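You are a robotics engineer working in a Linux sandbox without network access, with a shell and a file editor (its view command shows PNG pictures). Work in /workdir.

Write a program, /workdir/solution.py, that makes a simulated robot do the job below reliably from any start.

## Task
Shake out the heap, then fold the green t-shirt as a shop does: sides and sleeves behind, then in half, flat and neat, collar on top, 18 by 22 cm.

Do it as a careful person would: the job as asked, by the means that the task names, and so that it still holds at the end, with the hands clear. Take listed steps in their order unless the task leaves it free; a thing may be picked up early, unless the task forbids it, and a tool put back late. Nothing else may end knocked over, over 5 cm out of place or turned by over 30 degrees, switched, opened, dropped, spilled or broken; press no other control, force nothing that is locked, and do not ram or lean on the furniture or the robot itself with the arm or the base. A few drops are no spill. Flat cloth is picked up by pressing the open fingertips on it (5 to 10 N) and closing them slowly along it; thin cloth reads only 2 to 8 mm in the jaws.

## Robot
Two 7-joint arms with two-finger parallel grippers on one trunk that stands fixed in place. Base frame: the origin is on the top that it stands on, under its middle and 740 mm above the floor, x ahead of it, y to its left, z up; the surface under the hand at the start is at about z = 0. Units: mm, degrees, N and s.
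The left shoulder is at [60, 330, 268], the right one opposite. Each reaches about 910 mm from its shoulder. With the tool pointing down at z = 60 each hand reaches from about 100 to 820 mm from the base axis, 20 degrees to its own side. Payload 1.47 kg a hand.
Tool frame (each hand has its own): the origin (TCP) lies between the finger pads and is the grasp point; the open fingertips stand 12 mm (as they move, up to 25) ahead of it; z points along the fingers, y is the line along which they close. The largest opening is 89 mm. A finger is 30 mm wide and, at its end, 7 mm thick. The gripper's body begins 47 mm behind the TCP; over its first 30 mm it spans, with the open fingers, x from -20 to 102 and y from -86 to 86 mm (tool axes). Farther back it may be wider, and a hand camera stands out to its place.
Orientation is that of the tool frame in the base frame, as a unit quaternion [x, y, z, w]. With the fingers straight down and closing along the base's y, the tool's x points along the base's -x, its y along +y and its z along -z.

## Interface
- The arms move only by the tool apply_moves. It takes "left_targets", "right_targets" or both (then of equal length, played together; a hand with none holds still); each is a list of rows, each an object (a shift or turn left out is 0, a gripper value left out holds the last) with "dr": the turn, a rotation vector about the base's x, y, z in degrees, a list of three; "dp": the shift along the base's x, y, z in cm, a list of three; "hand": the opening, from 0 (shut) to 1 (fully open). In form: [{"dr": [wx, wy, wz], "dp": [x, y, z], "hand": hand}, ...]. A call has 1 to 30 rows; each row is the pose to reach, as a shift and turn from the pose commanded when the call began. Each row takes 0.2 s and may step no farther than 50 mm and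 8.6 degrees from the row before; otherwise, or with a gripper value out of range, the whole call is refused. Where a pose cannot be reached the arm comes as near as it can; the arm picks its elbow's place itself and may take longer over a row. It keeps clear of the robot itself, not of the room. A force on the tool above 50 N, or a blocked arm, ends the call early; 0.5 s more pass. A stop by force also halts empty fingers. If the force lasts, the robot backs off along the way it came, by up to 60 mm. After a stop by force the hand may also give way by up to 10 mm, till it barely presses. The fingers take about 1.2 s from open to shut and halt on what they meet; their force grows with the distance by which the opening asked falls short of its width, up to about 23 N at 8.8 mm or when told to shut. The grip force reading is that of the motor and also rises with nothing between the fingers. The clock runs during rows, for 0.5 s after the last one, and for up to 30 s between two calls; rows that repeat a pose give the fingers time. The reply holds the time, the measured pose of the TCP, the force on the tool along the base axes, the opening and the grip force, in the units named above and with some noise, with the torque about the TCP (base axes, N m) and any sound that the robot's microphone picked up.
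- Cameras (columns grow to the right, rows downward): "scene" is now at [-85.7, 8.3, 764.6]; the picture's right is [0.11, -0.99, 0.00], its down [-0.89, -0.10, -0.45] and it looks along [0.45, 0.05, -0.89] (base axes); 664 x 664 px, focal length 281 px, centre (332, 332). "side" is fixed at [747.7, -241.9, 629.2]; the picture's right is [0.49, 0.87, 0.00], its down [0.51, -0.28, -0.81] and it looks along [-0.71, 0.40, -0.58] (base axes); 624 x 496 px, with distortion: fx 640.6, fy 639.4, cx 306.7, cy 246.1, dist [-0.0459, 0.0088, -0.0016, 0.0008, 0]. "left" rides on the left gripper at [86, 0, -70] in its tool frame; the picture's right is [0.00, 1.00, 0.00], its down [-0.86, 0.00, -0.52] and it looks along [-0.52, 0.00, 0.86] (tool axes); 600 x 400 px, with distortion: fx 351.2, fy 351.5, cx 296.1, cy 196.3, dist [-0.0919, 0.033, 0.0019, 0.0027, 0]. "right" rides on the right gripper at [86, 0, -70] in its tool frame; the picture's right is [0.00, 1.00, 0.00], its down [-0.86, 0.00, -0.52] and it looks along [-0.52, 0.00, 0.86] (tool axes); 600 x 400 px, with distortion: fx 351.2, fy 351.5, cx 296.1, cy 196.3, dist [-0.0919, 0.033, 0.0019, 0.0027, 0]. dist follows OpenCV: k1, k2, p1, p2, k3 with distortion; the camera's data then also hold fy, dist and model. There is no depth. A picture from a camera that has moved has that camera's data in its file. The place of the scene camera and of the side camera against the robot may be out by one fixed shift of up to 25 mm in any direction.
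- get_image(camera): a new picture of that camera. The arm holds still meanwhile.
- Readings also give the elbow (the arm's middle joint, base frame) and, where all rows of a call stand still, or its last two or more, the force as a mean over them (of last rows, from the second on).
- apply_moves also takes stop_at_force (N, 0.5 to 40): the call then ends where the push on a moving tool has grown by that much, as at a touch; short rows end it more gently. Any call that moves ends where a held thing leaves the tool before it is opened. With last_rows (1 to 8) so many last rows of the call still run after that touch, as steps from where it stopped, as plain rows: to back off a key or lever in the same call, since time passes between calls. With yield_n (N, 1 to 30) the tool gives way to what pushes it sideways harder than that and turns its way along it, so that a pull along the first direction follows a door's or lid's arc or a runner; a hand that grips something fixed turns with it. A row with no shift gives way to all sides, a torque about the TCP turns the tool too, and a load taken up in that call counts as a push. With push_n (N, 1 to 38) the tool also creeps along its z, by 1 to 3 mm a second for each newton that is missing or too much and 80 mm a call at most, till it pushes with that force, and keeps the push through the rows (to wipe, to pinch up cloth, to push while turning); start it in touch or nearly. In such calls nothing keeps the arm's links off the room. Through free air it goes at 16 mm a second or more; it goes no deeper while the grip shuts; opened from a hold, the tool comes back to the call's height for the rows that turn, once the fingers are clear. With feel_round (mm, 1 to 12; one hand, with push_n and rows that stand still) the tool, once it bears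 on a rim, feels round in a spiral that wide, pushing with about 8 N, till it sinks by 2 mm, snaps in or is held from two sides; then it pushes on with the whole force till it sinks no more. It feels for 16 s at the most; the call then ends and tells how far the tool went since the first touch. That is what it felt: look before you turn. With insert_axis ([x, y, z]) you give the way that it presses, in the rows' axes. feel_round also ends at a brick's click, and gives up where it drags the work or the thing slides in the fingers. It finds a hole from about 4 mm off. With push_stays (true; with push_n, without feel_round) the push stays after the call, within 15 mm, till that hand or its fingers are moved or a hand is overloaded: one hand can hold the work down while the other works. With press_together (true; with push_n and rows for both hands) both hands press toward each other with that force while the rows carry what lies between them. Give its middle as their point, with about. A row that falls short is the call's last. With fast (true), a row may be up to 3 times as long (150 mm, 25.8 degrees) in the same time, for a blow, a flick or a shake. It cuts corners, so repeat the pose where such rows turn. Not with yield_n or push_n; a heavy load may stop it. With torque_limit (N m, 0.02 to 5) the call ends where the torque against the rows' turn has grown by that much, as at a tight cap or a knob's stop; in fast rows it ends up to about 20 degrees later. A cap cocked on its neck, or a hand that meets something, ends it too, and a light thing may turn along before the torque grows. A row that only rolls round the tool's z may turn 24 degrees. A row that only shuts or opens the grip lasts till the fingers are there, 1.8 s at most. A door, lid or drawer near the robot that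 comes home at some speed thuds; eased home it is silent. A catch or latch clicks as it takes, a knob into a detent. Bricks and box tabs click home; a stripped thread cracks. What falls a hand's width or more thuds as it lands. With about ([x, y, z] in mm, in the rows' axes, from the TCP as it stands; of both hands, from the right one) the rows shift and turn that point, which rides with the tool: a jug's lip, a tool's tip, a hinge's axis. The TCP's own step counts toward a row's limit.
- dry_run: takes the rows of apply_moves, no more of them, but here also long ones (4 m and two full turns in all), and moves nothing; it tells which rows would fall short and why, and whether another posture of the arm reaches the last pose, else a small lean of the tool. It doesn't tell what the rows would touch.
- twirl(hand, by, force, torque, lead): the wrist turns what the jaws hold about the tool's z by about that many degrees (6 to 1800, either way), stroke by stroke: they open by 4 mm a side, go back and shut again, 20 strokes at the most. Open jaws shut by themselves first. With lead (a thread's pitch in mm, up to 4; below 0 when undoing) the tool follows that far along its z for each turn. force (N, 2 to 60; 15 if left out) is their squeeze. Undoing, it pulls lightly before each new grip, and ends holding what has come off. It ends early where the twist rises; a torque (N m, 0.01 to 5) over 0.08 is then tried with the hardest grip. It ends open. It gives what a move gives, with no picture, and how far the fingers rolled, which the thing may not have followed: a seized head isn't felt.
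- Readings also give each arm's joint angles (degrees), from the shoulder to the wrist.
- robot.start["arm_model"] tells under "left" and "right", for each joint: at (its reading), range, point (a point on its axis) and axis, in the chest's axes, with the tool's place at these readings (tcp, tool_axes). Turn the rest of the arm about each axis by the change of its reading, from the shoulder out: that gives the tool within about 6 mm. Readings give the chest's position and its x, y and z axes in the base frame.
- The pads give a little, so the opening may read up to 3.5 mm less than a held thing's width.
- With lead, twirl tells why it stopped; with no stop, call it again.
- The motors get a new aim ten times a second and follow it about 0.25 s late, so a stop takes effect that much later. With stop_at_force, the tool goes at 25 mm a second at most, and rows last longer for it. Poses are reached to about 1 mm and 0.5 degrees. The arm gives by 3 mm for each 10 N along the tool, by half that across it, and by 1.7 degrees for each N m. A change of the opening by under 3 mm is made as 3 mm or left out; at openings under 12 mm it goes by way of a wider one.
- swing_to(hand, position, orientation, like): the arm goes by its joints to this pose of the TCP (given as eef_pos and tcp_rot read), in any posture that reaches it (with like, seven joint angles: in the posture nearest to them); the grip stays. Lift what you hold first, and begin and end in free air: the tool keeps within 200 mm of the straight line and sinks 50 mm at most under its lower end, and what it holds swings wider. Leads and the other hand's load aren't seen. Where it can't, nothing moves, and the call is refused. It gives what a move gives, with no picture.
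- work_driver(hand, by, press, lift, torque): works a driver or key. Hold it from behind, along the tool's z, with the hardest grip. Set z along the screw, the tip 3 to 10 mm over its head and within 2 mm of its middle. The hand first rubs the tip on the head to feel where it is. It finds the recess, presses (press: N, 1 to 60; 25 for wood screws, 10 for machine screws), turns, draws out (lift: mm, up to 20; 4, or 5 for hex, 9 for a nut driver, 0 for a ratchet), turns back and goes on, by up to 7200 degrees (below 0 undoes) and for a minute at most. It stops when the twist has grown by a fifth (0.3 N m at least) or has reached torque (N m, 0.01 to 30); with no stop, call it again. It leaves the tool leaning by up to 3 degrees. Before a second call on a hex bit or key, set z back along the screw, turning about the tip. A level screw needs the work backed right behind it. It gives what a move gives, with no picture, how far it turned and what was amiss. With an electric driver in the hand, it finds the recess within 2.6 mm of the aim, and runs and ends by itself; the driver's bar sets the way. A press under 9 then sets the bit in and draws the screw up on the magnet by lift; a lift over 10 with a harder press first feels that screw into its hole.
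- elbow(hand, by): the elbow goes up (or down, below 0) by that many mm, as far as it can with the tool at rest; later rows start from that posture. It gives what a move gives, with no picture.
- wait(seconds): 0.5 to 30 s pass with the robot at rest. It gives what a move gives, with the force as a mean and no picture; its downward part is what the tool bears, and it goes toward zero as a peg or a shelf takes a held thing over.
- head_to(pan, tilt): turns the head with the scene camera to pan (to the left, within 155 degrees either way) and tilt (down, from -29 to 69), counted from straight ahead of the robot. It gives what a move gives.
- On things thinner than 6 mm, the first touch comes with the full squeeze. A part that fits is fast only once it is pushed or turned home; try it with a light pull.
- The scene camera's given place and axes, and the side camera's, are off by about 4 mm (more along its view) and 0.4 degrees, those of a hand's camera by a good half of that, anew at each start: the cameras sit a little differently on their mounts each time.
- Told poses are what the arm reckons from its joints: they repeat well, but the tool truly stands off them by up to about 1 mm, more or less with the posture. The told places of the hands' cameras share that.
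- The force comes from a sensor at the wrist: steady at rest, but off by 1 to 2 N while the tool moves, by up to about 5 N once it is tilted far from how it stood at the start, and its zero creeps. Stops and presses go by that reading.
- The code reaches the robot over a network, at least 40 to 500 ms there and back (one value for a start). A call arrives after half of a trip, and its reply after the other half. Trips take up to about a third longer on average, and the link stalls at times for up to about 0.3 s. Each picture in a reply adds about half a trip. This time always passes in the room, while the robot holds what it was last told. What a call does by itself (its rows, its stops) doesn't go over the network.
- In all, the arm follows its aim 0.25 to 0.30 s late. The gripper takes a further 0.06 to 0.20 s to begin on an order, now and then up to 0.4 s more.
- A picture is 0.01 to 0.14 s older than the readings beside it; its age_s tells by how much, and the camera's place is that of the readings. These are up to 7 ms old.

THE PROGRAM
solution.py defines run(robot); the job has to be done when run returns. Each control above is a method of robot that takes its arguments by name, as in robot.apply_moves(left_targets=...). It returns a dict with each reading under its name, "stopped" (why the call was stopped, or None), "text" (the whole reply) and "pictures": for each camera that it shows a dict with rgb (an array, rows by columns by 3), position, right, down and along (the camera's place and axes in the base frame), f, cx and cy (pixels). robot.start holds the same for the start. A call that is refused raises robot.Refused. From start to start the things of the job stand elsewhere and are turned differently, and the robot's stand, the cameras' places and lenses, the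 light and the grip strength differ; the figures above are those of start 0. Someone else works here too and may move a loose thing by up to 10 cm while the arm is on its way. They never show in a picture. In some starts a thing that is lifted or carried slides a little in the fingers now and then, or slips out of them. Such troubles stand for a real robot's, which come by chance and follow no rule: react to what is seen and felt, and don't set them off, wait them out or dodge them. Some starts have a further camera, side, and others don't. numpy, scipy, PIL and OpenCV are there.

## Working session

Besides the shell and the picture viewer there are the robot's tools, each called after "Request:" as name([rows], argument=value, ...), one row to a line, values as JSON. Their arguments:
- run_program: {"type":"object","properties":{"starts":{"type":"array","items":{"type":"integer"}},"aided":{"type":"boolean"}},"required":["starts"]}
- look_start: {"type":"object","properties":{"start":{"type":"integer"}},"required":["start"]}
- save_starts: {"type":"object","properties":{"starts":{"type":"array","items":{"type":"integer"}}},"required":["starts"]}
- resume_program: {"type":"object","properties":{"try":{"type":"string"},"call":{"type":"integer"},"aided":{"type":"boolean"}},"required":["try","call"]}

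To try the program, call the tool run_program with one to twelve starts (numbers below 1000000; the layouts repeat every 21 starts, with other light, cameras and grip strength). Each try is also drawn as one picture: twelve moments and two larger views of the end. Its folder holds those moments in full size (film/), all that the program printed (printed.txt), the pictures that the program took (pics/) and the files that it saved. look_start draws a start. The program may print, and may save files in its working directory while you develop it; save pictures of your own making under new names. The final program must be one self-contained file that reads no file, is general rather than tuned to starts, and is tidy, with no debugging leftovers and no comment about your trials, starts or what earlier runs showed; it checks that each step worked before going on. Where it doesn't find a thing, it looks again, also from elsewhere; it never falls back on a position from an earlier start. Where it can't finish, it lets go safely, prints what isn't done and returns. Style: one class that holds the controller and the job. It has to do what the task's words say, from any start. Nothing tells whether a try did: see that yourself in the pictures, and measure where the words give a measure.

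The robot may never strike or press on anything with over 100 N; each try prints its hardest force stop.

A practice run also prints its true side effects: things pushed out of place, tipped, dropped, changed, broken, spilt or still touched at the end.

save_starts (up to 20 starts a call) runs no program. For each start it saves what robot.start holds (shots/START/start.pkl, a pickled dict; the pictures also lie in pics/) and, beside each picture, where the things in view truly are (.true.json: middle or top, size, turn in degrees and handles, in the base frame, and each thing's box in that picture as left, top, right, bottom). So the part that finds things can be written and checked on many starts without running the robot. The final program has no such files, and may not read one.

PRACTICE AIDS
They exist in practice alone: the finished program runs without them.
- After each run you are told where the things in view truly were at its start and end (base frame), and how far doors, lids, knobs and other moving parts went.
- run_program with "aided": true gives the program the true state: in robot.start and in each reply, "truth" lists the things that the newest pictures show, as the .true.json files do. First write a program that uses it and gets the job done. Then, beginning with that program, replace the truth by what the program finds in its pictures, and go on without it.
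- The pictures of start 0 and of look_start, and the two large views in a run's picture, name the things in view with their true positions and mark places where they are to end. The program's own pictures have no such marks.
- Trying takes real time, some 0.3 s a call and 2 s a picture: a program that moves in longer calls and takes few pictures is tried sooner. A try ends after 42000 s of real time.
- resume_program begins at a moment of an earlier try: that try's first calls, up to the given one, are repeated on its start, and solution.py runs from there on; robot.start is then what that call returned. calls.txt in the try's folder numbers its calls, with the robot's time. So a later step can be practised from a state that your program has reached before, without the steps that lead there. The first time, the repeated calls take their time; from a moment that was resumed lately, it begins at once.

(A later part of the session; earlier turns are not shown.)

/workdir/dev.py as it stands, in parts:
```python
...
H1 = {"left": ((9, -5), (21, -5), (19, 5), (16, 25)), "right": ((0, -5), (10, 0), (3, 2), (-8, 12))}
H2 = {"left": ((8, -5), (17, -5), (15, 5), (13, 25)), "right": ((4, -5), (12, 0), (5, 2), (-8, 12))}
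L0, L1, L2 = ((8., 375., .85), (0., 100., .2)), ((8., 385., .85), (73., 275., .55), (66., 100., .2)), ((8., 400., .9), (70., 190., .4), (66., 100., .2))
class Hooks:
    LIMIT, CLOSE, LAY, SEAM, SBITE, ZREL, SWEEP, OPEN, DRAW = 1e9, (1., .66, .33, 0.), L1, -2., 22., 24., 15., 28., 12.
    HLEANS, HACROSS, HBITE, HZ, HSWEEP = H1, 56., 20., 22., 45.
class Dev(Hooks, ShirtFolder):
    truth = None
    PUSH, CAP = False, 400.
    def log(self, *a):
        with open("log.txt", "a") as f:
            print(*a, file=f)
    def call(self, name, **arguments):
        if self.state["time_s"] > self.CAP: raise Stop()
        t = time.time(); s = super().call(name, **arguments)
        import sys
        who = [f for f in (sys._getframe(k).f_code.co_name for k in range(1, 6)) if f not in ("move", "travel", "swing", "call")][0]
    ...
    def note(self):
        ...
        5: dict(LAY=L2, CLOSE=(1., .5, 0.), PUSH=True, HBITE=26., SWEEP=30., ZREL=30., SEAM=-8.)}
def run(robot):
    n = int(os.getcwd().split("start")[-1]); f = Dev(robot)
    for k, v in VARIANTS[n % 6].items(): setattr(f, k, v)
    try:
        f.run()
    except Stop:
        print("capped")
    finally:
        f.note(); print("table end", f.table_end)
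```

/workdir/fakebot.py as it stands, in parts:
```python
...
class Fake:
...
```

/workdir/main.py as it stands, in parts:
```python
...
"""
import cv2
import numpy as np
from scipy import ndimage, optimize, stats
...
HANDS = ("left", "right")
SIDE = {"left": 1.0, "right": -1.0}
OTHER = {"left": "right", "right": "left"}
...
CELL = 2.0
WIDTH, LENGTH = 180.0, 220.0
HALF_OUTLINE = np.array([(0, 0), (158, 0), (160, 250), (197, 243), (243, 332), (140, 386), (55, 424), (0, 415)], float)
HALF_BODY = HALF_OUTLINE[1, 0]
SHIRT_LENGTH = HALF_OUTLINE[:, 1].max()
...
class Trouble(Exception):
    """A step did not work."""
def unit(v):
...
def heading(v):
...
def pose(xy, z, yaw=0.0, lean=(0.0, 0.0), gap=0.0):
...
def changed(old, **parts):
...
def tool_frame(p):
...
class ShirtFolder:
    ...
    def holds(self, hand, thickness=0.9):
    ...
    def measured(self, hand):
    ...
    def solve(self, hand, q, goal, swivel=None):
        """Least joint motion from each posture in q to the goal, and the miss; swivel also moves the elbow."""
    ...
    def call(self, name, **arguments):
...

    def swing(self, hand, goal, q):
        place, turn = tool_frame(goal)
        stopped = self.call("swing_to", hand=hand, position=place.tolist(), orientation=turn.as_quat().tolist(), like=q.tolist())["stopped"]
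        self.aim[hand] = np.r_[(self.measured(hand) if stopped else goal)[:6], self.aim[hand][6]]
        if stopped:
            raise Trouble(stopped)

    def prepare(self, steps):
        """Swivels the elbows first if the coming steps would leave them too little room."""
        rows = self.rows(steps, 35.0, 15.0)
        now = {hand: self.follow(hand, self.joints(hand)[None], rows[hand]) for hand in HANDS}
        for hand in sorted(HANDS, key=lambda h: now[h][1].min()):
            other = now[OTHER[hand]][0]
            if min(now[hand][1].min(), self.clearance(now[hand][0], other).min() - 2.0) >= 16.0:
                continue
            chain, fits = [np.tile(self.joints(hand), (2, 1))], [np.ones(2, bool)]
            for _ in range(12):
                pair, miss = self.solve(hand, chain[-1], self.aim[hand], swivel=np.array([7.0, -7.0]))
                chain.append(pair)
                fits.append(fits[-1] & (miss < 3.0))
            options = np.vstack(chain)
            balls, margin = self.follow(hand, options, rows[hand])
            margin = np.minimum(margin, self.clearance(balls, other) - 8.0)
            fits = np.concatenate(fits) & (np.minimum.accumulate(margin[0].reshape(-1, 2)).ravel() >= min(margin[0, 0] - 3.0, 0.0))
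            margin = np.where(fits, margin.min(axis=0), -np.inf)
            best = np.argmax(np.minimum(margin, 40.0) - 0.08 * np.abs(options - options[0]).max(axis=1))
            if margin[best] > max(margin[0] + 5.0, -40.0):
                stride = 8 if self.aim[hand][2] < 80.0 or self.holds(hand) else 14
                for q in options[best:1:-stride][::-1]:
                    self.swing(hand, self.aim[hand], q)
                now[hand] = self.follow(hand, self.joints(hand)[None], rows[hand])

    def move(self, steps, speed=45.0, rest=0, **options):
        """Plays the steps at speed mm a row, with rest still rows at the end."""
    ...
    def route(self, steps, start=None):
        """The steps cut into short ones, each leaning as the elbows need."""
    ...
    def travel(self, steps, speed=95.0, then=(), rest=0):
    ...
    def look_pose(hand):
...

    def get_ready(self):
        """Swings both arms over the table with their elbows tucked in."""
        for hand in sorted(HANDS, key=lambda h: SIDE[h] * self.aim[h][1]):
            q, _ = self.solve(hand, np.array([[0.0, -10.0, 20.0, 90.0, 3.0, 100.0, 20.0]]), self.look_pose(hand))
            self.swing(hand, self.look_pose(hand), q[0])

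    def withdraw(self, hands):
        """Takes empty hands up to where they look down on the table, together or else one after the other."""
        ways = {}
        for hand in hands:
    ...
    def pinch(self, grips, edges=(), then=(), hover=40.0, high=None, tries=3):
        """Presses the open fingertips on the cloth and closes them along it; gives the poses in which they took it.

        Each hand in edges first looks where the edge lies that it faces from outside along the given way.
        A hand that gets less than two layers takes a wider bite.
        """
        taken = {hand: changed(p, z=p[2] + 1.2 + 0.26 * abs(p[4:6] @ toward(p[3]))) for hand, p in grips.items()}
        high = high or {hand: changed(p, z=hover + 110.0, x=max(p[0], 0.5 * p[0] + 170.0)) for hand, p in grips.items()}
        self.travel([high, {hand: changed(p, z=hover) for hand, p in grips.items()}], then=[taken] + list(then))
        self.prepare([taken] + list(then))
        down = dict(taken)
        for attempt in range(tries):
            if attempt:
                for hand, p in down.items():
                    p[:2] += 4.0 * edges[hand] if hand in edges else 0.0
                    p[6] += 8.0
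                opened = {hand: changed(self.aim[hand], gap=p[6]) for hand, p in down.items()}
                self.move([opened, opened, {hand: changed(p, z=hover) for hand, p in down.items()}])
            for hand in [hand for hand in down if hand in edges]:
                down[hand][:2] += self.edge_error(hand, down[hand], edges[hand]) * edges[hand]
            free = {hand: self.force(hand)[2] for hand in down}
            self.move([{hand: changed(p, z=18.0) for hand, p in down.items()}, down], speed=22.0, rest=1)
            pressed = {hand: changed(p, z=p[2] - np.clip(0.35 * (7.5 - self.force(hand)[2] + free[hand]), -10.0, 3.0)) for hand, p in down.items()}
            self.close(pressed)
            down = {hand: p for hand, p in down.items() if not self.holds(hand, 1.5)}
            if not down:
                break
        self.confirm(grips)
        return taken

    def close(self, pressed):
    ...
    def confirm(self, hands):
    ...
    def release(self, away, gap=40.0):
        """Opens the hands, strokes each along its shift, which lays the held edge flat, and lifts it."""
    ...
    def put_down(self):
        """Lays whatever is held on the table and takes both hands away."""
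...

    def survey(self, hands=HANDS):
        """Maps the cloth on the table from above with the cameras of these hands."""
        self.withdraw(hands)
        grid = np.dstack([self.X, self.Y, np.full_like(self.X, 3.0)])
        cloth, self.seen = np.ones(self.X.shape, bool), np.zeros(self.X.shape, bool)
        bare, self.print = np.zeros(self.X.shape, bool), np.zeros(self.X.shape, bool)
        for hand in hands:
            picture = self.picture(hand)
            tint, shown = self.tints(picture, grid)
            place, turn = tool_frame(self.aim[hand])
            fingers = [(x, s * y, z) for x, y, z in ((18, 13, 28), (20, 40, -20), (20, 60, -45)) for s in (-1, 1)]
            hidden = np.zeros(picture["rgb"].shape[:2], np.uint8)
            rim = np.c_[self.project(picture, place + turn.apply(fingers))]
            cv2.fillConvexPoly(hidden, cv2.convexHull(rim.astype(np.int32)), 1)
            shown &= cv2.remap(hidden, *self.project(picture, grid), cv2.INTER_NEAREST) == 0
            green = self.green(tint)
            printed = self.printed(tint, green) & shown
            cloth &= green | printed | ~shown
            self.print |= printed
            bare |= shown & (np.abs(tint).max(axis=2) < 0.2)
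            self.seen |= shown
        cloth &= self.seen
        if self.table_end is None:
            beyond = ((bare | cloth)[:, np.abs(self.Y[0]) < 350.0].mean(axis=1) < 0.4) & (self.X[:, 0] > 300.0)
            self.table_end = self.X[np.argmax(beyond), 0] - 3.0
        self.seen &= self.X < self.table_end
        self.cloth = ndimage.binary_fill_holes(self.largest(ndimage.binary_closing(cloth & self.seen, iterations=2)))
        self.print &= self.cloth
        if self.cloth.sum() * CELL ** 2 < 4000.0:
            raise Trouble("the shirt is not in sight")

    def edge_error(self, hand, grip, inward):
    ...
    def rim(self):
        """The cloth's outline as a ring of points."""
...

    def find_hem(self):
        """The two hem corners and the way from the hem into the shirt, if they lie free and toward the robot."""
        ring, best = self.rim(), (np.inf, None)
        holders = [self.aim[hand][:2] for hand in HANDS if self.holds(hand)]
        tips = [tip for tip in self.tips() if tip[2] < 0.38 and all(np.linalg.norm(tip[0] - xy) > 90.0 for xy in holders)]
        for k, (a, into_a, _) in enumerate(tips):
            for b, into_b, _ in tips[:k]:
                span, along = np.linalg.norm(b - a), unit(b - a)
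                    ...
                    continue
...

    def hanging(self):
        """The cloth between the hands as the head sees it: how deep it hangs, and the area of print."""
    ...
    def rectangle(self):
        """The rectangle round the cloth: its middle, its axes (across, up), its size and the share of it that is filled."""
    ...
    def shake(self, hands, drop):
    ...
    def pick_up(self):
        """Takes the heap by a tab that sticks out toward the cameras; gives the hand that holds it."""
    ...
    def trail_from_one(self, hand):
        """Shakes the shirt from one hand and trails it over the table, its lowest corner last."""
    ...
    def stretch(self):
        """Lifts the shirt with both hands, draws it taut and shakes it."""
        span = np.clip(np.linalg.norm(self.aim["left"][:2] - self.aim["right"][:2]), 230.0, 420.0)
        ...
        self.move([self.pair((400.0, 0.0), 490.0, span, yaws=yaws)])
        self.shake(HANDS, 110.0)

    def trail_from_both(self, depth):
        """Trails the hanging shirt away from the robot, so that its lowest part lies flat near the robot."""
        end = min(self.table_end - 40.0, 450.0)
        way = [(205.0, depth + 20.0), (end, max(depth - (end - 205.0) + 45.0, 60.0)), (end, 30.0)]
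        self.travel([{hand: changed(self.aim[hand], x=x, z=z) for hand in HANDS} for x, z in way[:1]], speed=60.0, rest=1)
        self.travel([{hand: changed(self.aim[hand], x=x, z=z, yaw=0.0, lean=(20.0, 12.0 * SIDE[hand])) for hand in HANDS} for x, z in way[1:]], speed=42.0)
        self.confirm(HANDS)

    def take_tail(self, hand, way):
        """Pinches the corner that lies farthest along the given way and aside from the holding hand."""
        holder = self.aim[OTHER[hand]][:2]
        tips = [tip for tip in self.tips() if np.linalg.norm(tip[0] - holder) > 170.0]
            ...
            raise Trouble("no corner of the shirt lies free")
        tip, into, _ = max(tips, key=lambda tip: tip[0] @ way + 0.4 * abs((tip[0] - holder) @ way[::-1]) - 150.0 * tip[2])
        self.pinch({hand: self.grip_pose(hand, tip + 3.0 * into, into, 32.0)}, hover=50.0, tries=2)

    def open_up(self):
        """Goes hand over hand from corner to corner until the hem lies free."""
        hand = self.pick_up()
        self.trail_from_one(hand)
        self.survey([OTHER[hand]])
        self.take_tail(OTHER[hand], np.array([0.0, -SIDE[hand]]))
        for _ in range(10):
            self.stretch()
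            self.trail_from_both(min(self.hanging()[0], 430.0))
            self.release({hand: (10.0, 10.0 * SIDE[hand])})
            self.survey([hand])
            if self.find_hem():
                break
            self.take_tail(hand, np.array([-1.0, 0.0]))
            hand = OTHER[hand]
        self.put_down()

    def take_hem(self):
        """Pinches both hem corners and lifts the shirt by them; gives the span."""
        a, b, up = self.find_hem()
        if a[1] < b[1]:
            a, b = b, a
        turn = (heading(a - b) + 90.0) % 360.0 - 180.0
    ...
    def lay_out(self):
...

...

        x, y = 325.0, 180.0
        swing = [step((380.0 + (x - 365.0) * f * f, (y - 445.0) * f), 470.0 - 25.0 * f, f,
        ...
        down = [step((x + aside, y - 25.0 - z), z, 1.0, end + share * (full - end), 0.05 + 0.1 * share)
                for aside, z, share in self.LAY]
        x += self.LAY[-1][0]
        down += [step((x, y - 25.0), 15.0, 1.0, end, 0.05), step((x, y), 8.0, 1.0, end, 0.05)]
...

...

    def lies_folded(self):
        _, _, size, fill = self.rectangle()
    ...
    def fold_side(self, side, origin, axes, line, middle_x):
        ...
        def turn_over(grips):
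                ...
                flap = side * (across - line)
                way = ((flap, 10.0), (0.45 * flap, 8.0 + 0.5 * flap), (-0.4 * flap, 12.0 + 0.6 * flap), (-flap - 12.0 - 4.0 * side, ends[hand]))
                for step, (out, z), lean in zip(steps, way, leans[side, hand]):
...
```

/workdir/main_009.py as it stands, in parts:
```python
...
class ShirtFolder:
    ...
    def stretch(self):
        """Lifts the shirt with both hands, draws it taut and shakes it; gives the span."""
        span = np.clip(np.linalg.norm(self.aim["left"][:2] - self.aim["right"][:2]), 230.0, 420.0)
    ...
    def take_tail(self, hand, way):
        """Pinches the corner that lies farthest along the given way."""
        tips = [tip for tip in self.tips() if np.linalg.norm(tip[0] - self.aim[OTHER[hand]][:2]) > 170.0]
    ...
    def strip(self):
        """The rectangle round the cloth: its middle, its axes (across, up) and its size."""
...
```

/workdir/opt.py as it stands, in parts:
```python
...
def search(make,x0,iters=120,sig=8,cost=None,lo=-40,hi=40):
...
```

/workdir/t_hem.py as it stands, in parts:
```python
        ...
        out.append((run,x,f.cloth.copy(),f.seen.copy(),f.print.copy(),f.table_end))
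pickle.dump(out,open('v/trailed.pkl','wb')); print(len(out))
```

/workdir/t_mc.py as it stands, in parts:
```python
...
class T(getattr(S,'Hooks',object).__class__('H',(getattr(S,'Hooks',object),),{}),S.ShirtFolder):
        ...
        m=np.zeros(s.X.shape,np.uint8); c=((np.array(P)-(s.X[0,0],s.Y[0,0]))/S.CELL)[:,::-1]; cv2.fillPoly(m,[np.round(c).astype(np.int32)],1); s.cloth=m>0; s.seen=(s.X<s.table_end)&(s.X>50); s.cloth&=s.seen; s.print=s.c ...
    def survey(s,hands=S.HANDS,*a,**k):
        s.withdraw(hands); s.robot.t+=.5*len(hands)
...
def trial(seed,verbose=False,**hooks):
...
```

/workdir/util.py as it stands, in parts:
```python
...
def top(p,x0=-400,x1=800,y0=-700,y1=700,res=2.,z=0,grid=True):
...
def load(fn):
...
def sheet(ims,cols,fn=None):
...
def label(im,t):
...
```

View /workdir/v/a.png

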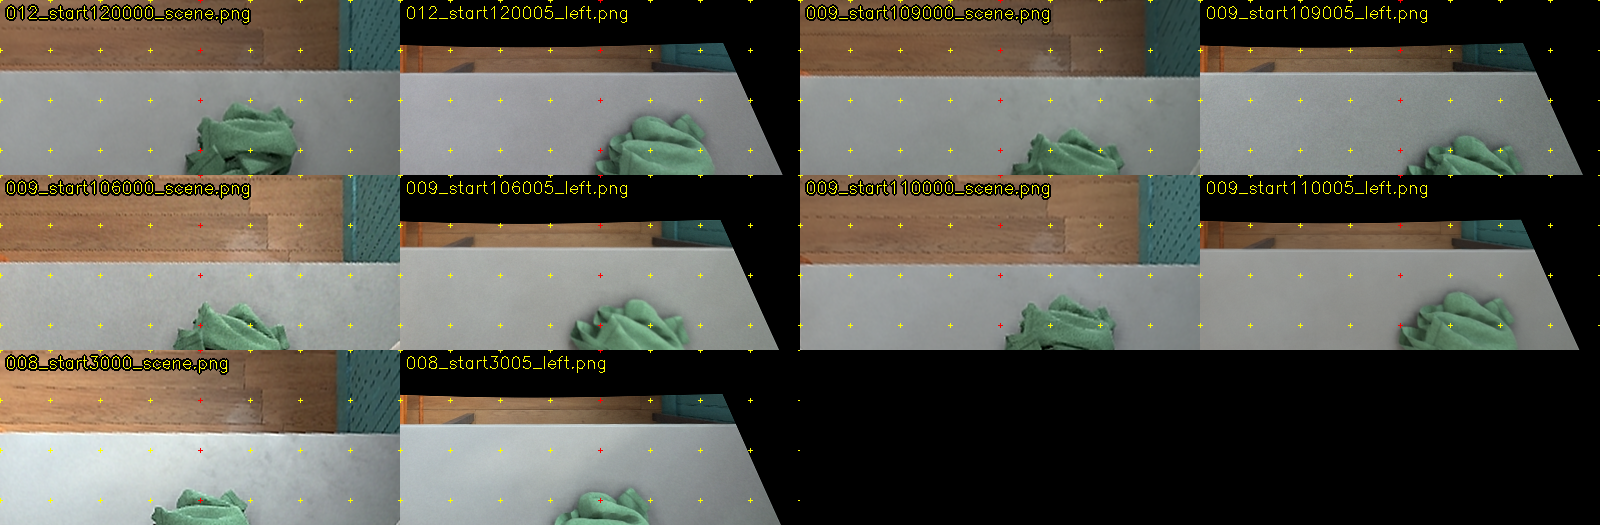

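```bash
cd /workdir; python - <<'E'
import re
s=open('main.py').read()
def rep(a,b,n=1):
    global s
    assert s.count(a)==n,(s.count(a),a)
    s=s.replace(a,b)
def func(name,new):
    global s
    m=re.search(r'    def %s\(.*?(?=\n    def |\n    @|\n    # ---|\Z)'%name,s,re.S); assert m,name
    s=s[:m.start()]+new.strip('\n')+'\n'+s[m.end():]
rep('WIDTH, LENGTH = 180.0, 220.0\n','WIDTH, LENGTH = 180.0, 220.0\nPATIENCE_S = 900.0\n')
func('swing','''
    def swing(self, hand, goal, q):
        """Swings the arm to the goal in the posture nearest to q; tells whether there was a way."""
        place, turn = tool_frame(goal)
        try:
            stopped = self.call("swing_to", hand=hand, position=place.tolist(), orientation=turn.as_quat().tolist(), like=q.tolist())["stopped"]
        except Trouble:
            return False
        self.aim[hand] = np.r_[(self.measured(hand) if stopped else goal)[:6], self.aim[hand][6]]
        if stopped:
            raise Trouble(stopped)
        return True
''')
rep('''                    self.swing(hand, self.aim[hand], q)
''','''                    if not self.swing(hand, self.aim[hand], q):
                        break
''')
func('get_ready','''
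    def get_ready(self):
        """Swings both arms over the table with their elbows tucked in; one that is in the other's way goes first."""
        waiting = sorted(HANDS, key=lambda hand: SIDE[hand] * self.aim[hand][1])
        tucked = np.array([[0.0, -10.0, 20.0, 90.0, 3.0, 100.0, 20.0]])
        for _ in HANDS:
            waiting = [hand for hand in waiting
                       if not self.swing(hand, self.look_pose(hand), self.solve(hand, tucked, self.look_pose(hand))[0][0])]
''')
rep('''            self.close(pressed)
''','''            self.move([pressed, {hand: changed(p, gap=0.0) for hand, p in pressed.items()}])
''')
s=re.sub(r'    def close\(self, pressed\):\n.*\n\n','',s)
rep('''    def survey(self, hands=HANDS):
        """Maps the cloth on the table from above with the cameras of these hands."""
        self.withdraw(hands)
''','''    def survey(self, hands=HANDS):
        """Looks down on the shirt with the cameras of these hands, if need be again from farther in and aside."""
        self.withdraw(hands)
        if not self.map_cloth(hands):
            self.travel([{hand: pose((370.0, 270.0 * SIDE[hand]), 450.0) for hand in hands}])
            if not self.map_cloth(hands):
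                raise Trouble("the shirt is not in sight")
            self.withdraw(hands)

    def map_cloth(self, hands):
        """Maps the cloth and its print on the table; tells whether there is any."""
''')
rep('''        if self.cloth.sum() * CELL ** 2 < 4000.0:
            raise Trouble("the shirt is not in sight")
''','''        return self.cloth.sum() * CELL ** 2 > 4000.0
''')
func('find_hem','''
    def find_hem(self, slack=4.0):
        """The two hem corners and the way from the hem into the shirt, if they lie free and toward the robot."""
        ring, best = self.rim(), (np.inf, None)
        holders = [self.aim[hand][:2] for hand in HANDS if self.holds(hand)]
        tips = [tip for tip in self.tips() if tip[2] < 0.38 + slack / 200.0 and all(np.linalg.norm(tip[0] - xy) > 90.0 for xy in holders)]
        for k, (a, into_a, _) in enumerate(tips):
            for b, into_b, _ in tips[:k]:
                span, along = np.linalg.norm(b - a), unit(b - a)
                up = np.array([-along[1], along[0]])
                up *= np.sign(up @ (into_a + into_b))
                askew = abs(heading(up))
                if askew > 20.0 + slack or abs(span - 2.0 * HALF_BODY + 6.0) > 21.0 + slack:
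                    continue
                hem, sides = (np.linalg.norm(line[:, None] - ring[None], axis=2).min(axis=1) for line in (
                    np.linspace(a, b, 16), np.vstack([np.linspace(corner, corner + 75.0 * up, 6) for corner in (a, b)])))
                doubt = hem.mean() + sides.mean()
                if hem.max() < np.interp(askew, (6.0, 14.0), (26.0, 15.0)) + slack and sides.max() < 22.0 + slack and doubt < best[0]:
                    best = (doubt, (a, b, up))
        return best[1]
''')
rep('''draws it taut and shakes it."""''','''draws it taut and shakes it; gives the span."""''')
rep('''        self.shake(HANDS, 110.0)
''','''        self.shake(HANDS, 110.0)
        return span
''')
func('trail_from_both','''
    def trail_from_both(self, depth):
        """Trails the hanging shirt away from the robot, so that its lowest part lies flat near the robot."""
        end = min(self.table_end - 40.0, 450.0)
        over, touch = ({hand: changed(self.aim[hand], x=x, z=z) for hand in HANDS} for x, z in ((188.0, depth + 70.0), (213.0, depth - 10.0)))
        away = [{hand: changed(self.aim[hand], x=end, z=z, yaw=0.0, lean=(20.0, 12.0 * SIDE[hand])) for hand in HANDS}
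                for z in (max(depth - 10.0 - 0.8 * (end - 213.0), 60.0), 30.0)]
        self.travel([over], speed=60.0, then=self.route([touch] + away, over), rest=2)
        self.travel([touch] + away, speed=42.0)
        self.confirm(HANDS)
''')
rep('''along the given way and aside from the holding hand."""''','''along the given way."""''')
rep(''' + 0.4 * abs((tip[0] - holder) @ way[::-1]) - 150.0''',''' - 150.0''')
func('open_up','''
    def open_up(self):
        """Goes hand over hand to the lowest corner until the shirt hangs by its sleeves and the hem lies free.

        A narrow, deep hang is one by the hem; from there the sleeve at the side is taken instead of the neck.
        """
        hand = self.pick_up()
        self.trail_from_one(hand)
        self.survey([OTHER[hand]])
        self.take_tail(OTHER[hand], np.array([0.0, -SIDE[hand]]))
        for _ in range(10):
            span = self.stretch()
            depth = min(self.hanging()[0], 430.0)
            self.trail_from_both(depth)
            self.release({hand: (10.0, 10.0 * SIDE[hand])})
            self.survey([hand])
            if self.find_hem(slack=0.0):
                break
            self.take_tail(hand, np.array([-1.0, SIDE[hand] if span < 310.0 and depth > 360.0 else 0.0]))
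            hand = OTHER[hand]
        self.put_down()
''')
rep("x, y = 325.0, 180.0","x, y = self.LAYX, 180.0")
rep("in self.LAY]\n        x += self.LAY[-1][0]","in ((8.0, 400.0, 0.9), (70.0, 190.0, 0.4), (66.0, 100.0, 0.2))]\n        x += 66.0")
rep("-flap - 12.0 - 4.0 * side","-flap - 17.0")
func('lies_folded','''
    def lies_folded(self, slack=15.0):
        _, _, size, fill = self.rectangle()
        print("folded?", size.round(), round(fill, 2), self.print.sum() * CELL ** 2)
        return np.abs(size - (WIDTH, LENGTH) - 4.0).max() < slack and fill > 1.0 - slack / 120.0 and self.print.sum() * CELL ** 2 > 8000.0
''')
func('run','''
    def pat(self, spots=None):
        """Pats the packet flat along its fold, across its middle and along its collar end."""
        middle, axes, size, _ = self.rectangle()
        steps, end = [], size[1] / 2.0 - 22.0
        for spot in spots or ((56.0, end), (0.0, end), (-56.0, end), (-35.0, 10.0), (35.0, 10.0), (55.0, -end), (-55.0, -end)):
            over = pose(middle + spot @ axes, 70.0, gap=30.0)
            steps += [{"left": changed(over, z=z)} for z in (70.0, 35.0, 8.0, 8.0, 70.0)]
        self.travel(steps[:1], then=self.route(steps[1:], steps[0]))
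        self.travel(steps[1:], speed=45.0)

    # ------------------------------------------------------------ the job

    def work(self):
        """Goes through the stages and looks at the result of each.

        A stage that has changed nothing is tried once more; where the shirt has come to lie wrongly, all begins anew.
        """
        stages = (("shaking out", self.open_up, self.find_hem),
                  ("laying flat", self.lay_out, self.lies_flat),
                  ("folding the near side", self.fold_near_side, self.lies_half_folded),
                  ("folding the far side", self.fold_far_side, self.lies_as_strip),
                  ("folding in half", self.fold_in_half, lambda: self.lies_folded(25.0)),
                  ("patting flat", self.pat, self.lies_folded))
        self.get_ready()
        self.survey()
        done, repeated = 0, False
        while done < len(stages):
            name, act, worked = stages[done]
            try:
                act()
                self.survey()
            except Trouble as trouble:
                print("Trouble in %s: %s." % (name, trouble))
                self.put_down()
                self.survey()
            if worked():
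                done, repeated = done + 1, False
            elif done and not repeated and stages[done - 1][2]():
                repeated = True
            elif self.state["time_s"] < PATIENCE_S:
                print("%s did not work; beginning anew." % name.capitalize())
                done, repeated = 0, False
            else:
                raise Trouble("%s did not work, and there is no time to begin anew" % name)

    def run(self):
        try:
            self.work()
            print("The shirt is folded.")
        except Trouble as trouble:
            print("The shirt is not folded: %s." % trouble)
            with contextlib.suppress(Trouble):
                self.put_down()
''')
rep('import cv2\n','import contextlib\n\nimport cv2\n')
open('main.py','w').write(s)

d=open('dev.py').read()
d=re.sub(r'L0, L1, L2 = .*\n','',d)
d=re.sub(r'class Hooks:\n.*\n.*\n','''class Hooks:
    LAYX, SEAM, SBITE, ZREL, SWEEP, OPEN, DRAW = 325., -6., 24., 30., 30., 28., 12.
    HLEANS, HACROSS, HBITE, HZ, HSWEEP = H2, 65., 24., 22., 45.
''',d)
d=re.sub(r'    def close\(self, pressed\):\n.*\n.*\n.*\n.*\n','',d)
d=d.replace('PUSH, CAP = False, 400.','PATSTRIP, CAP = False, 420.')
d=d.replace('''    def find_hem(self):
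        out = super().find_hem();''','''    def find_hem(self, **k):
        out = super().find_hem(**k);''')
d=d[:d.index('    def lies_folded')]+'''    def pat(self, spots=None):
        self.CAP += 30; self.note(); super().pat(spots)
    def fold_in_half(self):
        if self.PATSTRIP:
            self.pat(((65., -170.), (65., -50.), (50., 90.), (0., 110.), (-50., 90.), (-65., -50.), (-65., -170.))); self.survey()
        super().fold_in_half()

VARIANTS = {0: dict(), 1: dict(LAYX=305.), 2: dict(PATSTRIP=True), 3: dict(HLEANS=H1, HACROSS=58.), 4: dict(LAYX=305., PATSTRIP=True), 5: dict()}
'''+d[d.index('def run(robot)'):]
open('dev.py','w').write(d)
E
cat main.py dev.py > solution.py; sed -i 's/def survey(s,hands=S.HANDS,\*a,\*\*k):/def survey(s,hands=S.HANDS):/' t_mc.py; (python t_mc.py 0 18 > mc1.txt 2>&1 & python t_mc.py 18 36 > mc2.txt 2>&1; wait); cat mc1.txt mc2.txt | cut -c1-330
```

```text
0 505.0 t 210 calls 91 {'miss': 2, 'room': -123, 'arms': 26} ready 1 ok
1 455.0 t 211 calls 91 {'miss': 2, 'room': -3, 'arms': 26} ready 1 ok
2 505.0 t 176 calls 76 {'miss': 2, 'room': -5, 'arms': 21} ready 1 ok
3 505.0 t 185 calls 80 {'miss': 2, 'room': -12, 'arms': 18} ready 1 ok
4 500.0 t 231 calls 98 {'miss': 2, 'room': -4, 'arms': 18} ready 1 ok
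5 500.0 t 233 calls 100 {'miss': 2, 'room': -5, 'arms': 18} ready 1 ok
6 455.0 t 208 calls 89 {'miss': 2, 'room': -3, 'arms': 14} ready 1 ok
7 505.0 t 193 calls 84 {'miss': 2, 'room': -3, 'arms': 17} ready 1 ok
8 500.0 t 182 calls 79 {'miss': 2, 'room': -3, 'arms': 16} ready 1 ok
9 455.0 t 234 calls 101 {'miss': 2, 'room': -4, 'arms': 15} ready 1 ok
10 505.0 t 222 calls 97 {'miss': 2, 'room': -3, 'arms': 15} ready 1 ok
11 435.0 t 171 calls 74 {'miss': 2, 'room': -4, 'arms': 20} ready 1 ok
12 500.0 t 177 calls 77 {'miss': 2, 'room': -6, 'arms': 22} ready 1 ok
13 505.0 t 225 calls 97 {'miss': 2, 'room': -4, 'arms': 22} ready 1 ok
14 435.0 t 228 calls 99 {'miss': 2, 'room': -4, 'arms': 23} ready 1 ok
15 505.0 t 231 calls 101 {'miss': 2, 'room': -4, 'arms': 23} ready 1 ok
16 500.0 t 208 calls 89 {'miss': 2, 'room': -5, 'arms': 21} ready 1 ok
17 500.0 t 227 calls 99 {'miss': 2, 'room': -3, 'arms': 24} ready 1 ok
18 505.0 t 200 calls 86 {'miss': 2, 'room': -5, 'arms': 18} ready 1 ok
19 500.0 t 200 calls 86 {'miss': 8, 'room': -4, 'arms': 24} ready 1 ok
20 505.0 t 176 calls 77 {'miss': 2, 'room': -3, 'arms': 17} ready 1 ok
21 455.0 t 231 calls 99 {'miss': 2, 'room': -4, 'arms': 26} ready 1 ok
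22 505.0 t 233 calls 103 {'miss': 2, 'room': -121, 'arms': 25} ready 1 the arms have too little room for a move ['survey', 'withdraw', 'travel'] {'left': [268, 175, 70, 0, 4, -1, 30], 'right': [430, -170, 430, 0, 0, 0, 0]}
23 435.0 t 224 calls 98 {'miss': 2, 'room': -3, 'arms': 21} ready 1 ok
24 455.0 t 187 calls 80 {'miss': 2, 'room': -4, 'arms': 21} ready 1 ok
25 500.0 t 176 calls 77 {'miss': 2, 'room': -5, 'arms': 20} ready 1 ok
26 505.0 t 197 calls 85 {'miss': 2, 'room': -3, 'arms': 17} ready 1 ok
27 435.0 t 243 calls 104 {'miss': 2, 'room': -6, 'arms': 21} ready 1 ok
28 500.0 t 232 calls 100 {'miss': 2, 'room': -4, 'arms': 17} ready 1 ok
29 505.0 t 177 calls 76 {'miss': 2, 'room': -6, 'arms': 16} ready 1 ok
30 435.0 t 178 calls 76 {'miss': 2, 'room': -3, 'arms': 29} ready 1 ok
31 500.0 t 238 calls 101 {'miss': 2, 'room': -5, 'arms': 18} ready 1 ok
32 505.0 t 176 calls 77 {'miss': 2, 'room': -5, 'arms': 17} ready 1 ok
33 505.0 t 202 calls 88 {'miss': 2, 'room': -5, 'arms': 30} ready 1 ok
34 435.0 t 189 calls 81 {'miss': 2, 'room': -5, 'arms': 21} ready 1 ok
35 435.0 t 202 calls 87 {'miss': 2, 'room': -6, 'arms': 12} ready 1 ok
```

```bash
cd /workdir; cat t_dbg.py; cat > t_dbg2.py <<'E'
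import sys,numpy as np, t_mc, fakebot, solution as S
old=fakebot.Fake.apply_moves
def am(s,**k):
    w=s.worst['room']; s.worst['room']=99; r=old(s,**k)
    who=[f for f in (sys._getframe(j).f_code.co_name for j in range(1,7)) if f not in ('move','travel','call')][0]
    if s.worst['room']<-8 or who=='pat': print(who,round(s.worst['room']),[np.round(r[h+'_eef_pos']).tolist() for h in S.HANDS],s.q['left'].round(),np.round(r['left_elbow']))
    s.worst['room']=min(w,s.worst['room']); return r
fakebot.Fake.apply_moves=am
for k in sys.argv[1:]: t_mc.trial(int(k))
E
python t_dbg2.py 0 22 | cut -c1-250
```

```text
from t_mc import *
np.set_printoptions(linewidth=200,suppress=True,precision=0)
import functools; print=functools.partial(print,file=sys.stderr)
old=T.shortfall
def check(s,steps):
    v=old(s,steps)
    if v>0:
        rows=s.rows(steps,35.,15.); F={h:s.follow(h,s.joints(h)[None],rows[h]) for h in S.HANDS}
        print('mutual',s.clearance(F['left'][0],F['right'][0]).ravel())
        for h in S.HANDS:
            print(h,'q0',s.joints(h),'margin',F[h][1].ravel()); print('   elbow',F[h][0][::3,0,11,:3].astype(int).tolist()); print('   ',np.array(rows[h][::4]).astype(int).tolist())
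    return v
T.shortfall=check
for k in sys.argv[1:]: trial(int(k))
0 505.0 t 210 calls 91 {'miss': 2, 'room': -123, 'arms': 26} ready 1 ok
22 505.0 t 233 calls 103 {'miss': 2, 'room': -121, 'arms': 25} ready 1 the arms have too little room for a move ['survey', 'withdraw', 'travel'] {'left': [268, 175, 70, 0, 4, -1, 30], 'right': [430, -170, 430, 0, 0, 0, 0]}
```

```bash
cd /workdir; sed -i 's/np.round(r\[.left_elbow.\]))/np.round(r["left_elbow"]),file=sys.stderr)/' t_dbg2.py; python t_dbg2.py 0 22 2>&1 | cut -c1-250
```

```text
am -123 [[271.0, 174.0, 94.0], [430.0, -171.0, 454.0]] [-100.   36.  131.  163.  -33.   51.   61.] [ 75. 479. 525.]
am -35 [[430.0, 170.0, 454.0], [430.0, -171.0, 454.0]] [-143.   10.  168.   90.   -2.  100.   25.] [ 67. 338. 566.]
0 505.0 t 210 calls 91 {'miss': 2, 'room': -123, 'arms': 26} ready 1 ok
am -46 [[360.0, 78.0, 32.0], [430.0, -170.0, 455.0]] [-23.  18.  60. 144. -31.  31.  63.] [183. 334. 539.]
am -121 [[270.0, 174.0, 94.0], [430.0, -170.0, 455.0]] [-100.   35.  131.  163.  -32.   51.   60.] [ 74. 477. 527.]
am -34 [[273.0, 174.0, 134.0], [430.0, -170.0, 455.0]] [-140.   25.  174.  156.    0.   59.   35.] [  4. 385. 555.]
am -30 [[430.0, 170.0, 454.0], [430.0, -170.0, 455.0]] [-143.   10.  168.   90.   -2.  100.   25.] [ 67. 338. 566.]
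am -13 [[430.0, 170.0, 454.0], [430.0, -170.0, 454.0]] [-151.   10.  175.   90.   -1.  100.   24.] [ 65. 333. 566.]
22 505.0 t 233 calls 103 {'miss': 2, 'room': -121, 'arms': 25} ready 1 the arms have too little room for a move ['survey', 'withdraw', 'travel'] {'left': [268, 175, 70, 0, 4, -1, 30], 'right': [430, -170, 430, 0, 0, 0, 0]}
```

```bash
cd /workdir; python - <<'E'
s=open('main.py').read()
a='''            steps += [{"left": changed(over, z=z)} for z in (70.0, 35.0, 8.0, 8.0, 70.0)]
        self.travel(steps[:1], then=self.route(steps[1:], steps[0]))
        self.travel(steps[1:], speed=45.0)
'''
b='''            steps += [{"right": changed(over, z=z)} for z in (70.0, 35.0, 8.0, 8.0, 70.0)]
        self.travel([{"left": pose((450.0, 300.0), 470.0), "right": changed(steps[0]["right"], y=-80.0, z=180.0)}, steps[0]], then=steps[1:])
        self.travel(steps[1:], speed=45.0)
'''
assert a in s
open('main.py','w').write(s.replace(a,b))
E
cat main.py dev.py > solution.py; (python t_mc.py 0 18 > mc1.txt 2>&1 & python t_mc.py 18 36 > mc2.txt 2>&1; wait); cat mc1.txt mc2.txt | cut -c1-330
```

```text
0 505.0 t 204 calls 88 {'miss': 2, 'room': -2, 'arms': 26} ready 1 ok
1 455.0 t 209 calls 90 {'miss': 2, 'room': -3, 'arms': 26} ready 1 ok
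2 505.0 t 177 calls 76 {'miss': 2, 'room': -5, 'arms': 21} ready 1 ok
3 505.0 t 181 calls 78 {'miss': 2, 'room': -12, 'arms': 18} ready 1 ok
4 500.0 t 235 calls 100 {'miss': 2, 'room': -4, 'arms': 18} ready 1 ok
5 500.0 t 231 calls 99 {'miss': 2, 'room': -5, 'arms': 18} ready 1 ok
6 455.0 t 208 calls 89 {'miss': 2, 'room': -3, 'arms': 14} ready 1 ok
7 505.0 t 197 calls 86 {'miss': 2, 'room': -3, 'arms': 17} ready 1 ok
8 500.0 t 182 calls 79 {'miss': 2, 'room': -3, 'arms': 16} ready 1 ok
9 455.0 t 234 calls 101 {'miss': 2, 'room': -4, 'arms': 15} ready 1 ok
10 505.0 t 227 calls 99 {'miss': 2, 'room': -3, 'arms': 15} ready 1 ok
11 435.0 t 173 calls 75 {'miss': 2, 'room': -4, 'arms': 20} ready 1 ok
12 500.0 t 178 calls 77 {'miss': 2, 'room': -6, 'arms': 22} ready 1 ok
13 505.0 t 225 calls 97 {'miss': 2, 'room': -4, 'arms': 22} ready 1 ok
14 435.0 t 231 calls 100 {'miss': 2, 'room': -4, 'arms': 23} ready 1 ok
15 505.0 t 229 calls 100 {'miss': 2, 'room': -4, 'arms': 23} ready 1 ok
16 500.0 t 209 calls 89 {'miss': 2, 'room': -5, 'arms': 21} ready 1 ok
17 500.0 t 229 calls 100 {'miss': 2, 'room': -3, 'arms': 24} ready 1 ok
18 505.0 t 200 calls 86 {'miss': 2, 'room': -5, 'arms': 18} ready 1 ok
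19 500.0 t 200 calls 86 {'miss': 8, 'room': -4, 'arms': 24} ready 1 ok
20 505.0 t 179 calls 78 {'miss': 2, 'room': -3, 'arms': 17} ready 1 ok
21 455.0 t 233 calls 100 {'miss': 2, 'room': -4, 'arms': 26} ready 1 ok
22 505.0 t 203 calls 88 {'miss': 2, 'room': -14, 'arms': 25} ready 1 ok
23 435.0 t 227 calls 99 {'miss': 2, 'room': -3, 'arms': 21} ready 1 ok
24 455.0 t 185 calls 79 {'miss': 2, 'room': -4, 'arms': 21} ready 1 ok
25 500.0 t 177 calls 77 {'miss': 2, 'room': -5, 'arms': 20} ready 1 ok
26 505.0 t 197 calls 85 {'miss': 2, 'room': -3, 'arms': 17} ready 1 ok
27 435.0 t 239 calls 102 {'miss': 2, 'room': -6, 'arms': 21} ready 1 ok
28 500.0 t 231 calls 99 {'miss': 2, 'room': -4, 'arms': 17} ready 1 ok
29 505.0 t 179 calls 77 {'miss': 2, 'room': -6, 'arms': 16} ready 1 ok
30 435.0 t 174 calls 74 {'miss': 2, 'room': -3, 'arms': 29} ready 1 ok
31 500.0 t 240 calls 102 {'miss': 2, 'room': -5, 'arms': 18} ready 1 ok
32 505.0 t 179 calls 78 {'miss': 2, 'room': -5, 'arms': 17} ready 1 ok
33 505.0 t 205 calls 89 {'miss': 2, 'room': -5, 'arms': 30} ready 1 ok
34 435.0 t 186 calls 79 {'miss': 2, 'room': -5, 'arms': 21} ready 1 ok
35 435.0 t 205 calls 88 {'miss': 2, 'room': -14, 'arms': 12} ready 1 ok
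```

```bash
cd /workdir; sed -i 's/for z in (70.0, 35.0, 8.0, 8.0, 70.0)/for z in (70.0, 35.0, 10.0, 10.0, 70.0)/' main.py; python - <<'E'
d=open('dev.py').read()
d=d.replace('''super().pat(spots)
''','''super().pat(spots)
        if spots is None:
            p = pose(self.rectangle()[0], 70., gap=30.)
            self.travel([{"right": p}, {"right": changed(p, z=35.)}, {"right": changed(p, z=10.)}], speed=45., rest=2); self.travel([{"right": p}])
''')
open('dev.py','w').write(d)
E
cat main.py dev.py > solution.py; cat > t_hem3.py <<'E'
import pickle,sys
from util import *
import solution as S
from fakebot import Fake
f=S.ShirtFolder(Fake(0)); ims=[]
for run,x,f.cloth,f.seen,f.print,f.table_end in pickle.load(open('v/trailed.pkl','rb')):
    a,b=f.find_hem(0.),f.find_hem()
    if b:
        im=top(load(x),120,510,-280,280,2.2,4,False); label(im,run[2:].replace('start','')+' '+os.path.basename(x)[:3]+(' OK' if a else ' slack'))
        for p in b[:2]: cv2.circle(im,(int((280-p[1])/2.2),int((510-p[0])/2.2)),3,(0,0,255),-1)
        ims.append(im)
sheet(ims,7,'v/a.png')
E
python t_hem3.py
```

```text
(no output)
```

View /workdir/v/a.png

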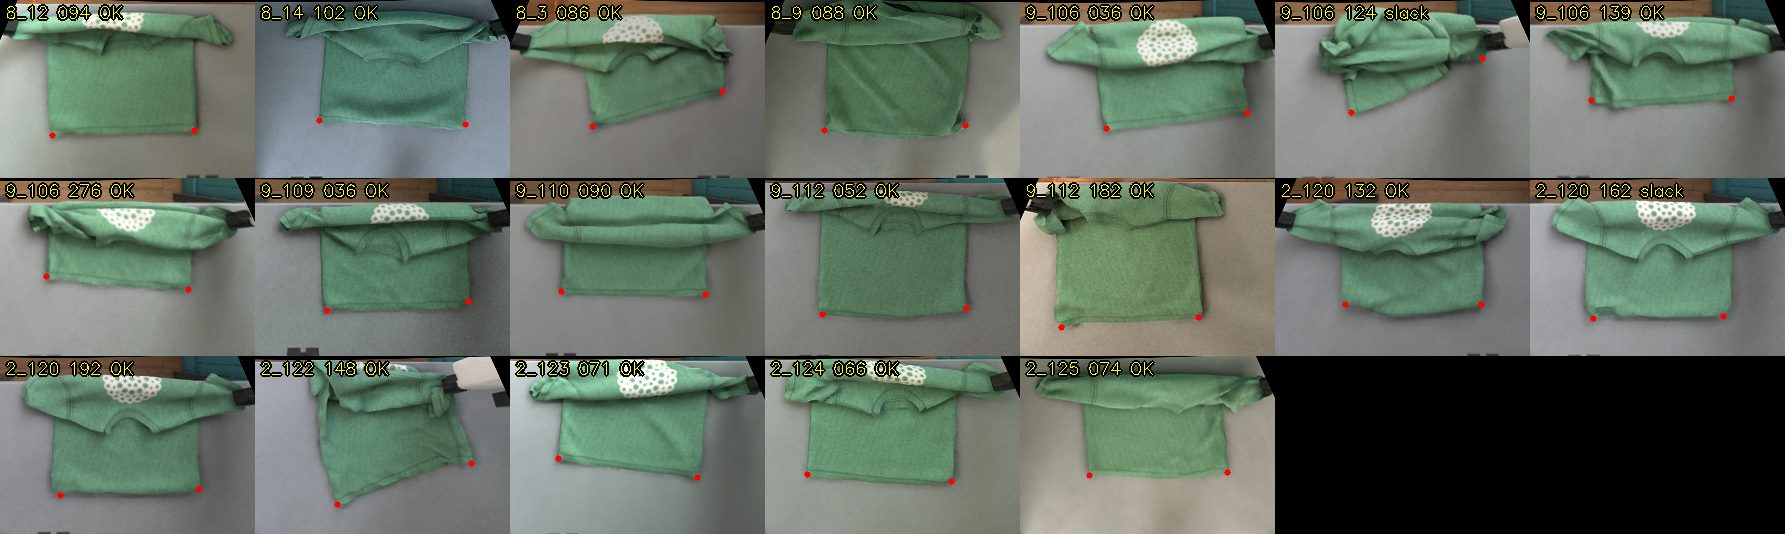

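Request:
run_program(starts=[150,127,158,153,130,167], aided=true)

```text
start 150: the program ran to its end; ended at 117 s after 65 calls; force stops 0; side effects: fair tee on the floor; picture: runs/013_start150/film.png
truly, at the start (base frame, mm): green t-shirt middle [226.0, 6.0, 28.0], its own corners (two of the hem, then the upper outer ends) [[291.0, -2.0, 2.0], [249.0, 80.0, 2.0], [215.0, 101.0, 1.0], [283.0, -69.0, 1.0]], the middle of its top edge [124.0, 10.0, 2.0], 21% lying open
truly, at the end (base frame, mm): green t-shirt middle [464.0, -1.0, -722.0], its own corners (two of the hem, then the upper outer ends) [[547.0, 113.0, -730.0], [533.0, 226.0, -736.0], [379.0, -14.0, -739.0], [433.0, -150.0, -684.0]], the middle of its top edge [423.0, -167.0, -736.0], 31% lying open
Trouble in laying flat: the shirt is not in sight.
The shirt is not folded: the shirt is not in sight.
table end 461.0

start 127: the program ran to its end; ended at 301 s after 126 calls; force stops 0; side effects: fair tee on the floor; picture: runs/013_start127/film.png
truly, at the start (base frame, mm): green t-shirt middle [259.0, -51.0, 28.0], its own corners (two of the hem, then the upper outer ends) [[312.0, -89.0, 2.0], [315.0, 2.0, 2.0], [295.0, 38.0, 1.0], [272.0, -144.0, 1.0]], the middle of its top edge [172.0, 2.0, 2.0], 20% lying open
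truly, at the end (base frame, mm): green t-shirt middle [454.0, 203.0, -712.0], its own corners (two of the hem, then the upper outer ends) [[523.0, 258.0, -738.0], [389.0, 238.0, -738.0], [420.0, 140.0, -739.0], [440.0, 170.0, -700.0]], the middle of its top edge [525.0, 141.0, -737.0], 18% lying open
Trouble in shaking out: the arms have too little room for a move.
Shaking out did not work; beginning anew.
Trouble in shaking out: the shirt is not in sight.
The shirt is not folded: the shirt is not in sight.
table end 459.0

start 158: the program ran to its end; ended at 453 s after 220 calls; force stops 0; side effects: fair tee is still touched; picture: runs/013_start158/film.png
truly, at the start (base frame, mm): green t-shirt middle [184.0, -47.0, 28.0], its own corners (two of the hem, then the upper outer ends) [[249.0, -56.0, 2.0], [209.0, 27.0, 2.0], [175.0, 49.0, 1.0], [239.0, -122.0, 1.0]], the middle of its top edge [83.0, -40.0, 2.0], 20% lying open
truly, at the end (base frame, mm): green t-shirt middle [368.0, -36.0, 9.0], its own corners (two of the hem, then the upper outer ends) [[276.0, 111.0, 2.0], [427.0, 214.0, 11.0], [255.0, -31.0, 3.0], [242.0, -193.0, 6.0]], the middle of its top edge [429.0, -217.0, 24.0], 52% lying open
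flat? [391. 210.] [0.995 0.096] 2.8 45 0.0
one side? [283. 204.] [0.994 0.109] 2.6 -93 -0.066 3
one side? [283. 204.] [0.994 0.109] 2.6 -93 -0.066 3
one side? [178. 203.] [0.998 0.066] 3.4 -94 -0.007 3
strip? [185. 432.] 0.91
folded? [201. 198.] 0.92 14584.0
strip? [201. 198.] 0.92
Folding in half did not work; beginning anew.
capped
table end 459.0

start 153: the program ran to its end; ended at 423 s after 193 calls; force stops 0; side effects: fair tee is still touched; picture: runs/013_start153/film.png
truly, at the start (base frame, mm): green t-shirt middle [160.0, 35.0, 28.0], its own corners (two of the hem, then the upper outer ends) [[96.0, 50.0, 2.0], [128.0, -36.0, 2.0], [160.0, -62.0, 1.0], [112.0, 115.0, 1.0]], the middle of its top edge [261.0, 18.0, 2.0], 21% lying open
truly, at the end (base frame, mm): green t-shirt middle [396.0, -17.0, 11.0], its own corners (two of the hem, then the upper outer ends) [[438.0, 142.0, 19.0], [359.0, 223.0, 2.0], [200.0, -52.0, 8.0], [439.0, -164.0, 36.0]], the middle of its top edge [352.0, -157.0, 2.0], 59% lying open
flat? [385. 213.] [0.999 0.045] 2.6 71 0.0
Trouble in folding the near side: the arms have too little room for a move.
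one side? [396. 212.] [0.998 0.056] 3.5 -140 -0.158 55
flat? [385. 213.] [0.999 0.042] 2.5 70 0.0
Trouble in folding the near side: the arms have too little room for a move.
one side? [411. 207.] [0.998 0.058] 4.0 -128 -0.297 51
Folding the near side did not work; beginning anew.
capped
table end 505.0

start 130: the program ran to its end; ended at 387 s after 180 calls; force stops 0; side effects: fair tee on the floor; picture: runs/013_start130/film.png
truly, at the start (base frame, mm): green t-shirt middle [234.0, -117.0, 28.0], its own corners (two of the hem, then the upper outer ends) [[292.0, -147.0, 2.0], [281.0, -56.0, 2.0], [257.0, -23.0, 1.0], [261.0, -206.0, 1.0]], the middle of its top edge [140.0, -77.0, 2.0], 20% lying open
truly, at the end (base frame, mm): green t-shirt middle [464.0, -10.0, -728.0], its own corners (two of the hem, then the upper outer ends) [[329.0, 79.0, -738.0], [501.0, 219.0, -737.0], [586.0, -26.0, -727.0], [428.0, -181.0, -736.0]], the middle of its top edge [483.0, -139.0, -705.0], 45% lying open
Trouble in shaking out: the left hand holds no cloth.
Shaking out did not work; beginning anew.
Trouble in shaking out: the shirt is not in sight.
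The shirt is not folded: the shirt is not in sight.
table end 457.0

start 167: the program ran to its end; ended at 422 s after 202 calls; force stops 0; side effects: fair tee is still touched; picture: runs/013_start167/film.png
truly, at the start (base frame, mm): green t-shirt middle [186.0, 108.0, 28.0], its own corners (two of the hem, then the upper outer ends) [[129.0, 139.0, 2.0], [137.0, 48.0, 2.0], [162.0, 15.0, 1.0], [161.0, 198.0, 1.0]], the middle of its top edge [279.0, 66.0, 2.0], 20% lying open
truly, at the end (base frame, mm): green t-shirt middle [392.0, -6.0, 11.0], its own corners (two of the hem, then the upper outer ends) [[217.0, -171.0, 2.0], [217.0, 131.0, 7.0], [441.0, 229.0, 35.0], [455.0, -230.0, 34.0]], the middle of its top edge [382.0, -4.0, 12.0], 64% lying open
Shaking out did not work; beginning anew.
capped
table end 507.0
```

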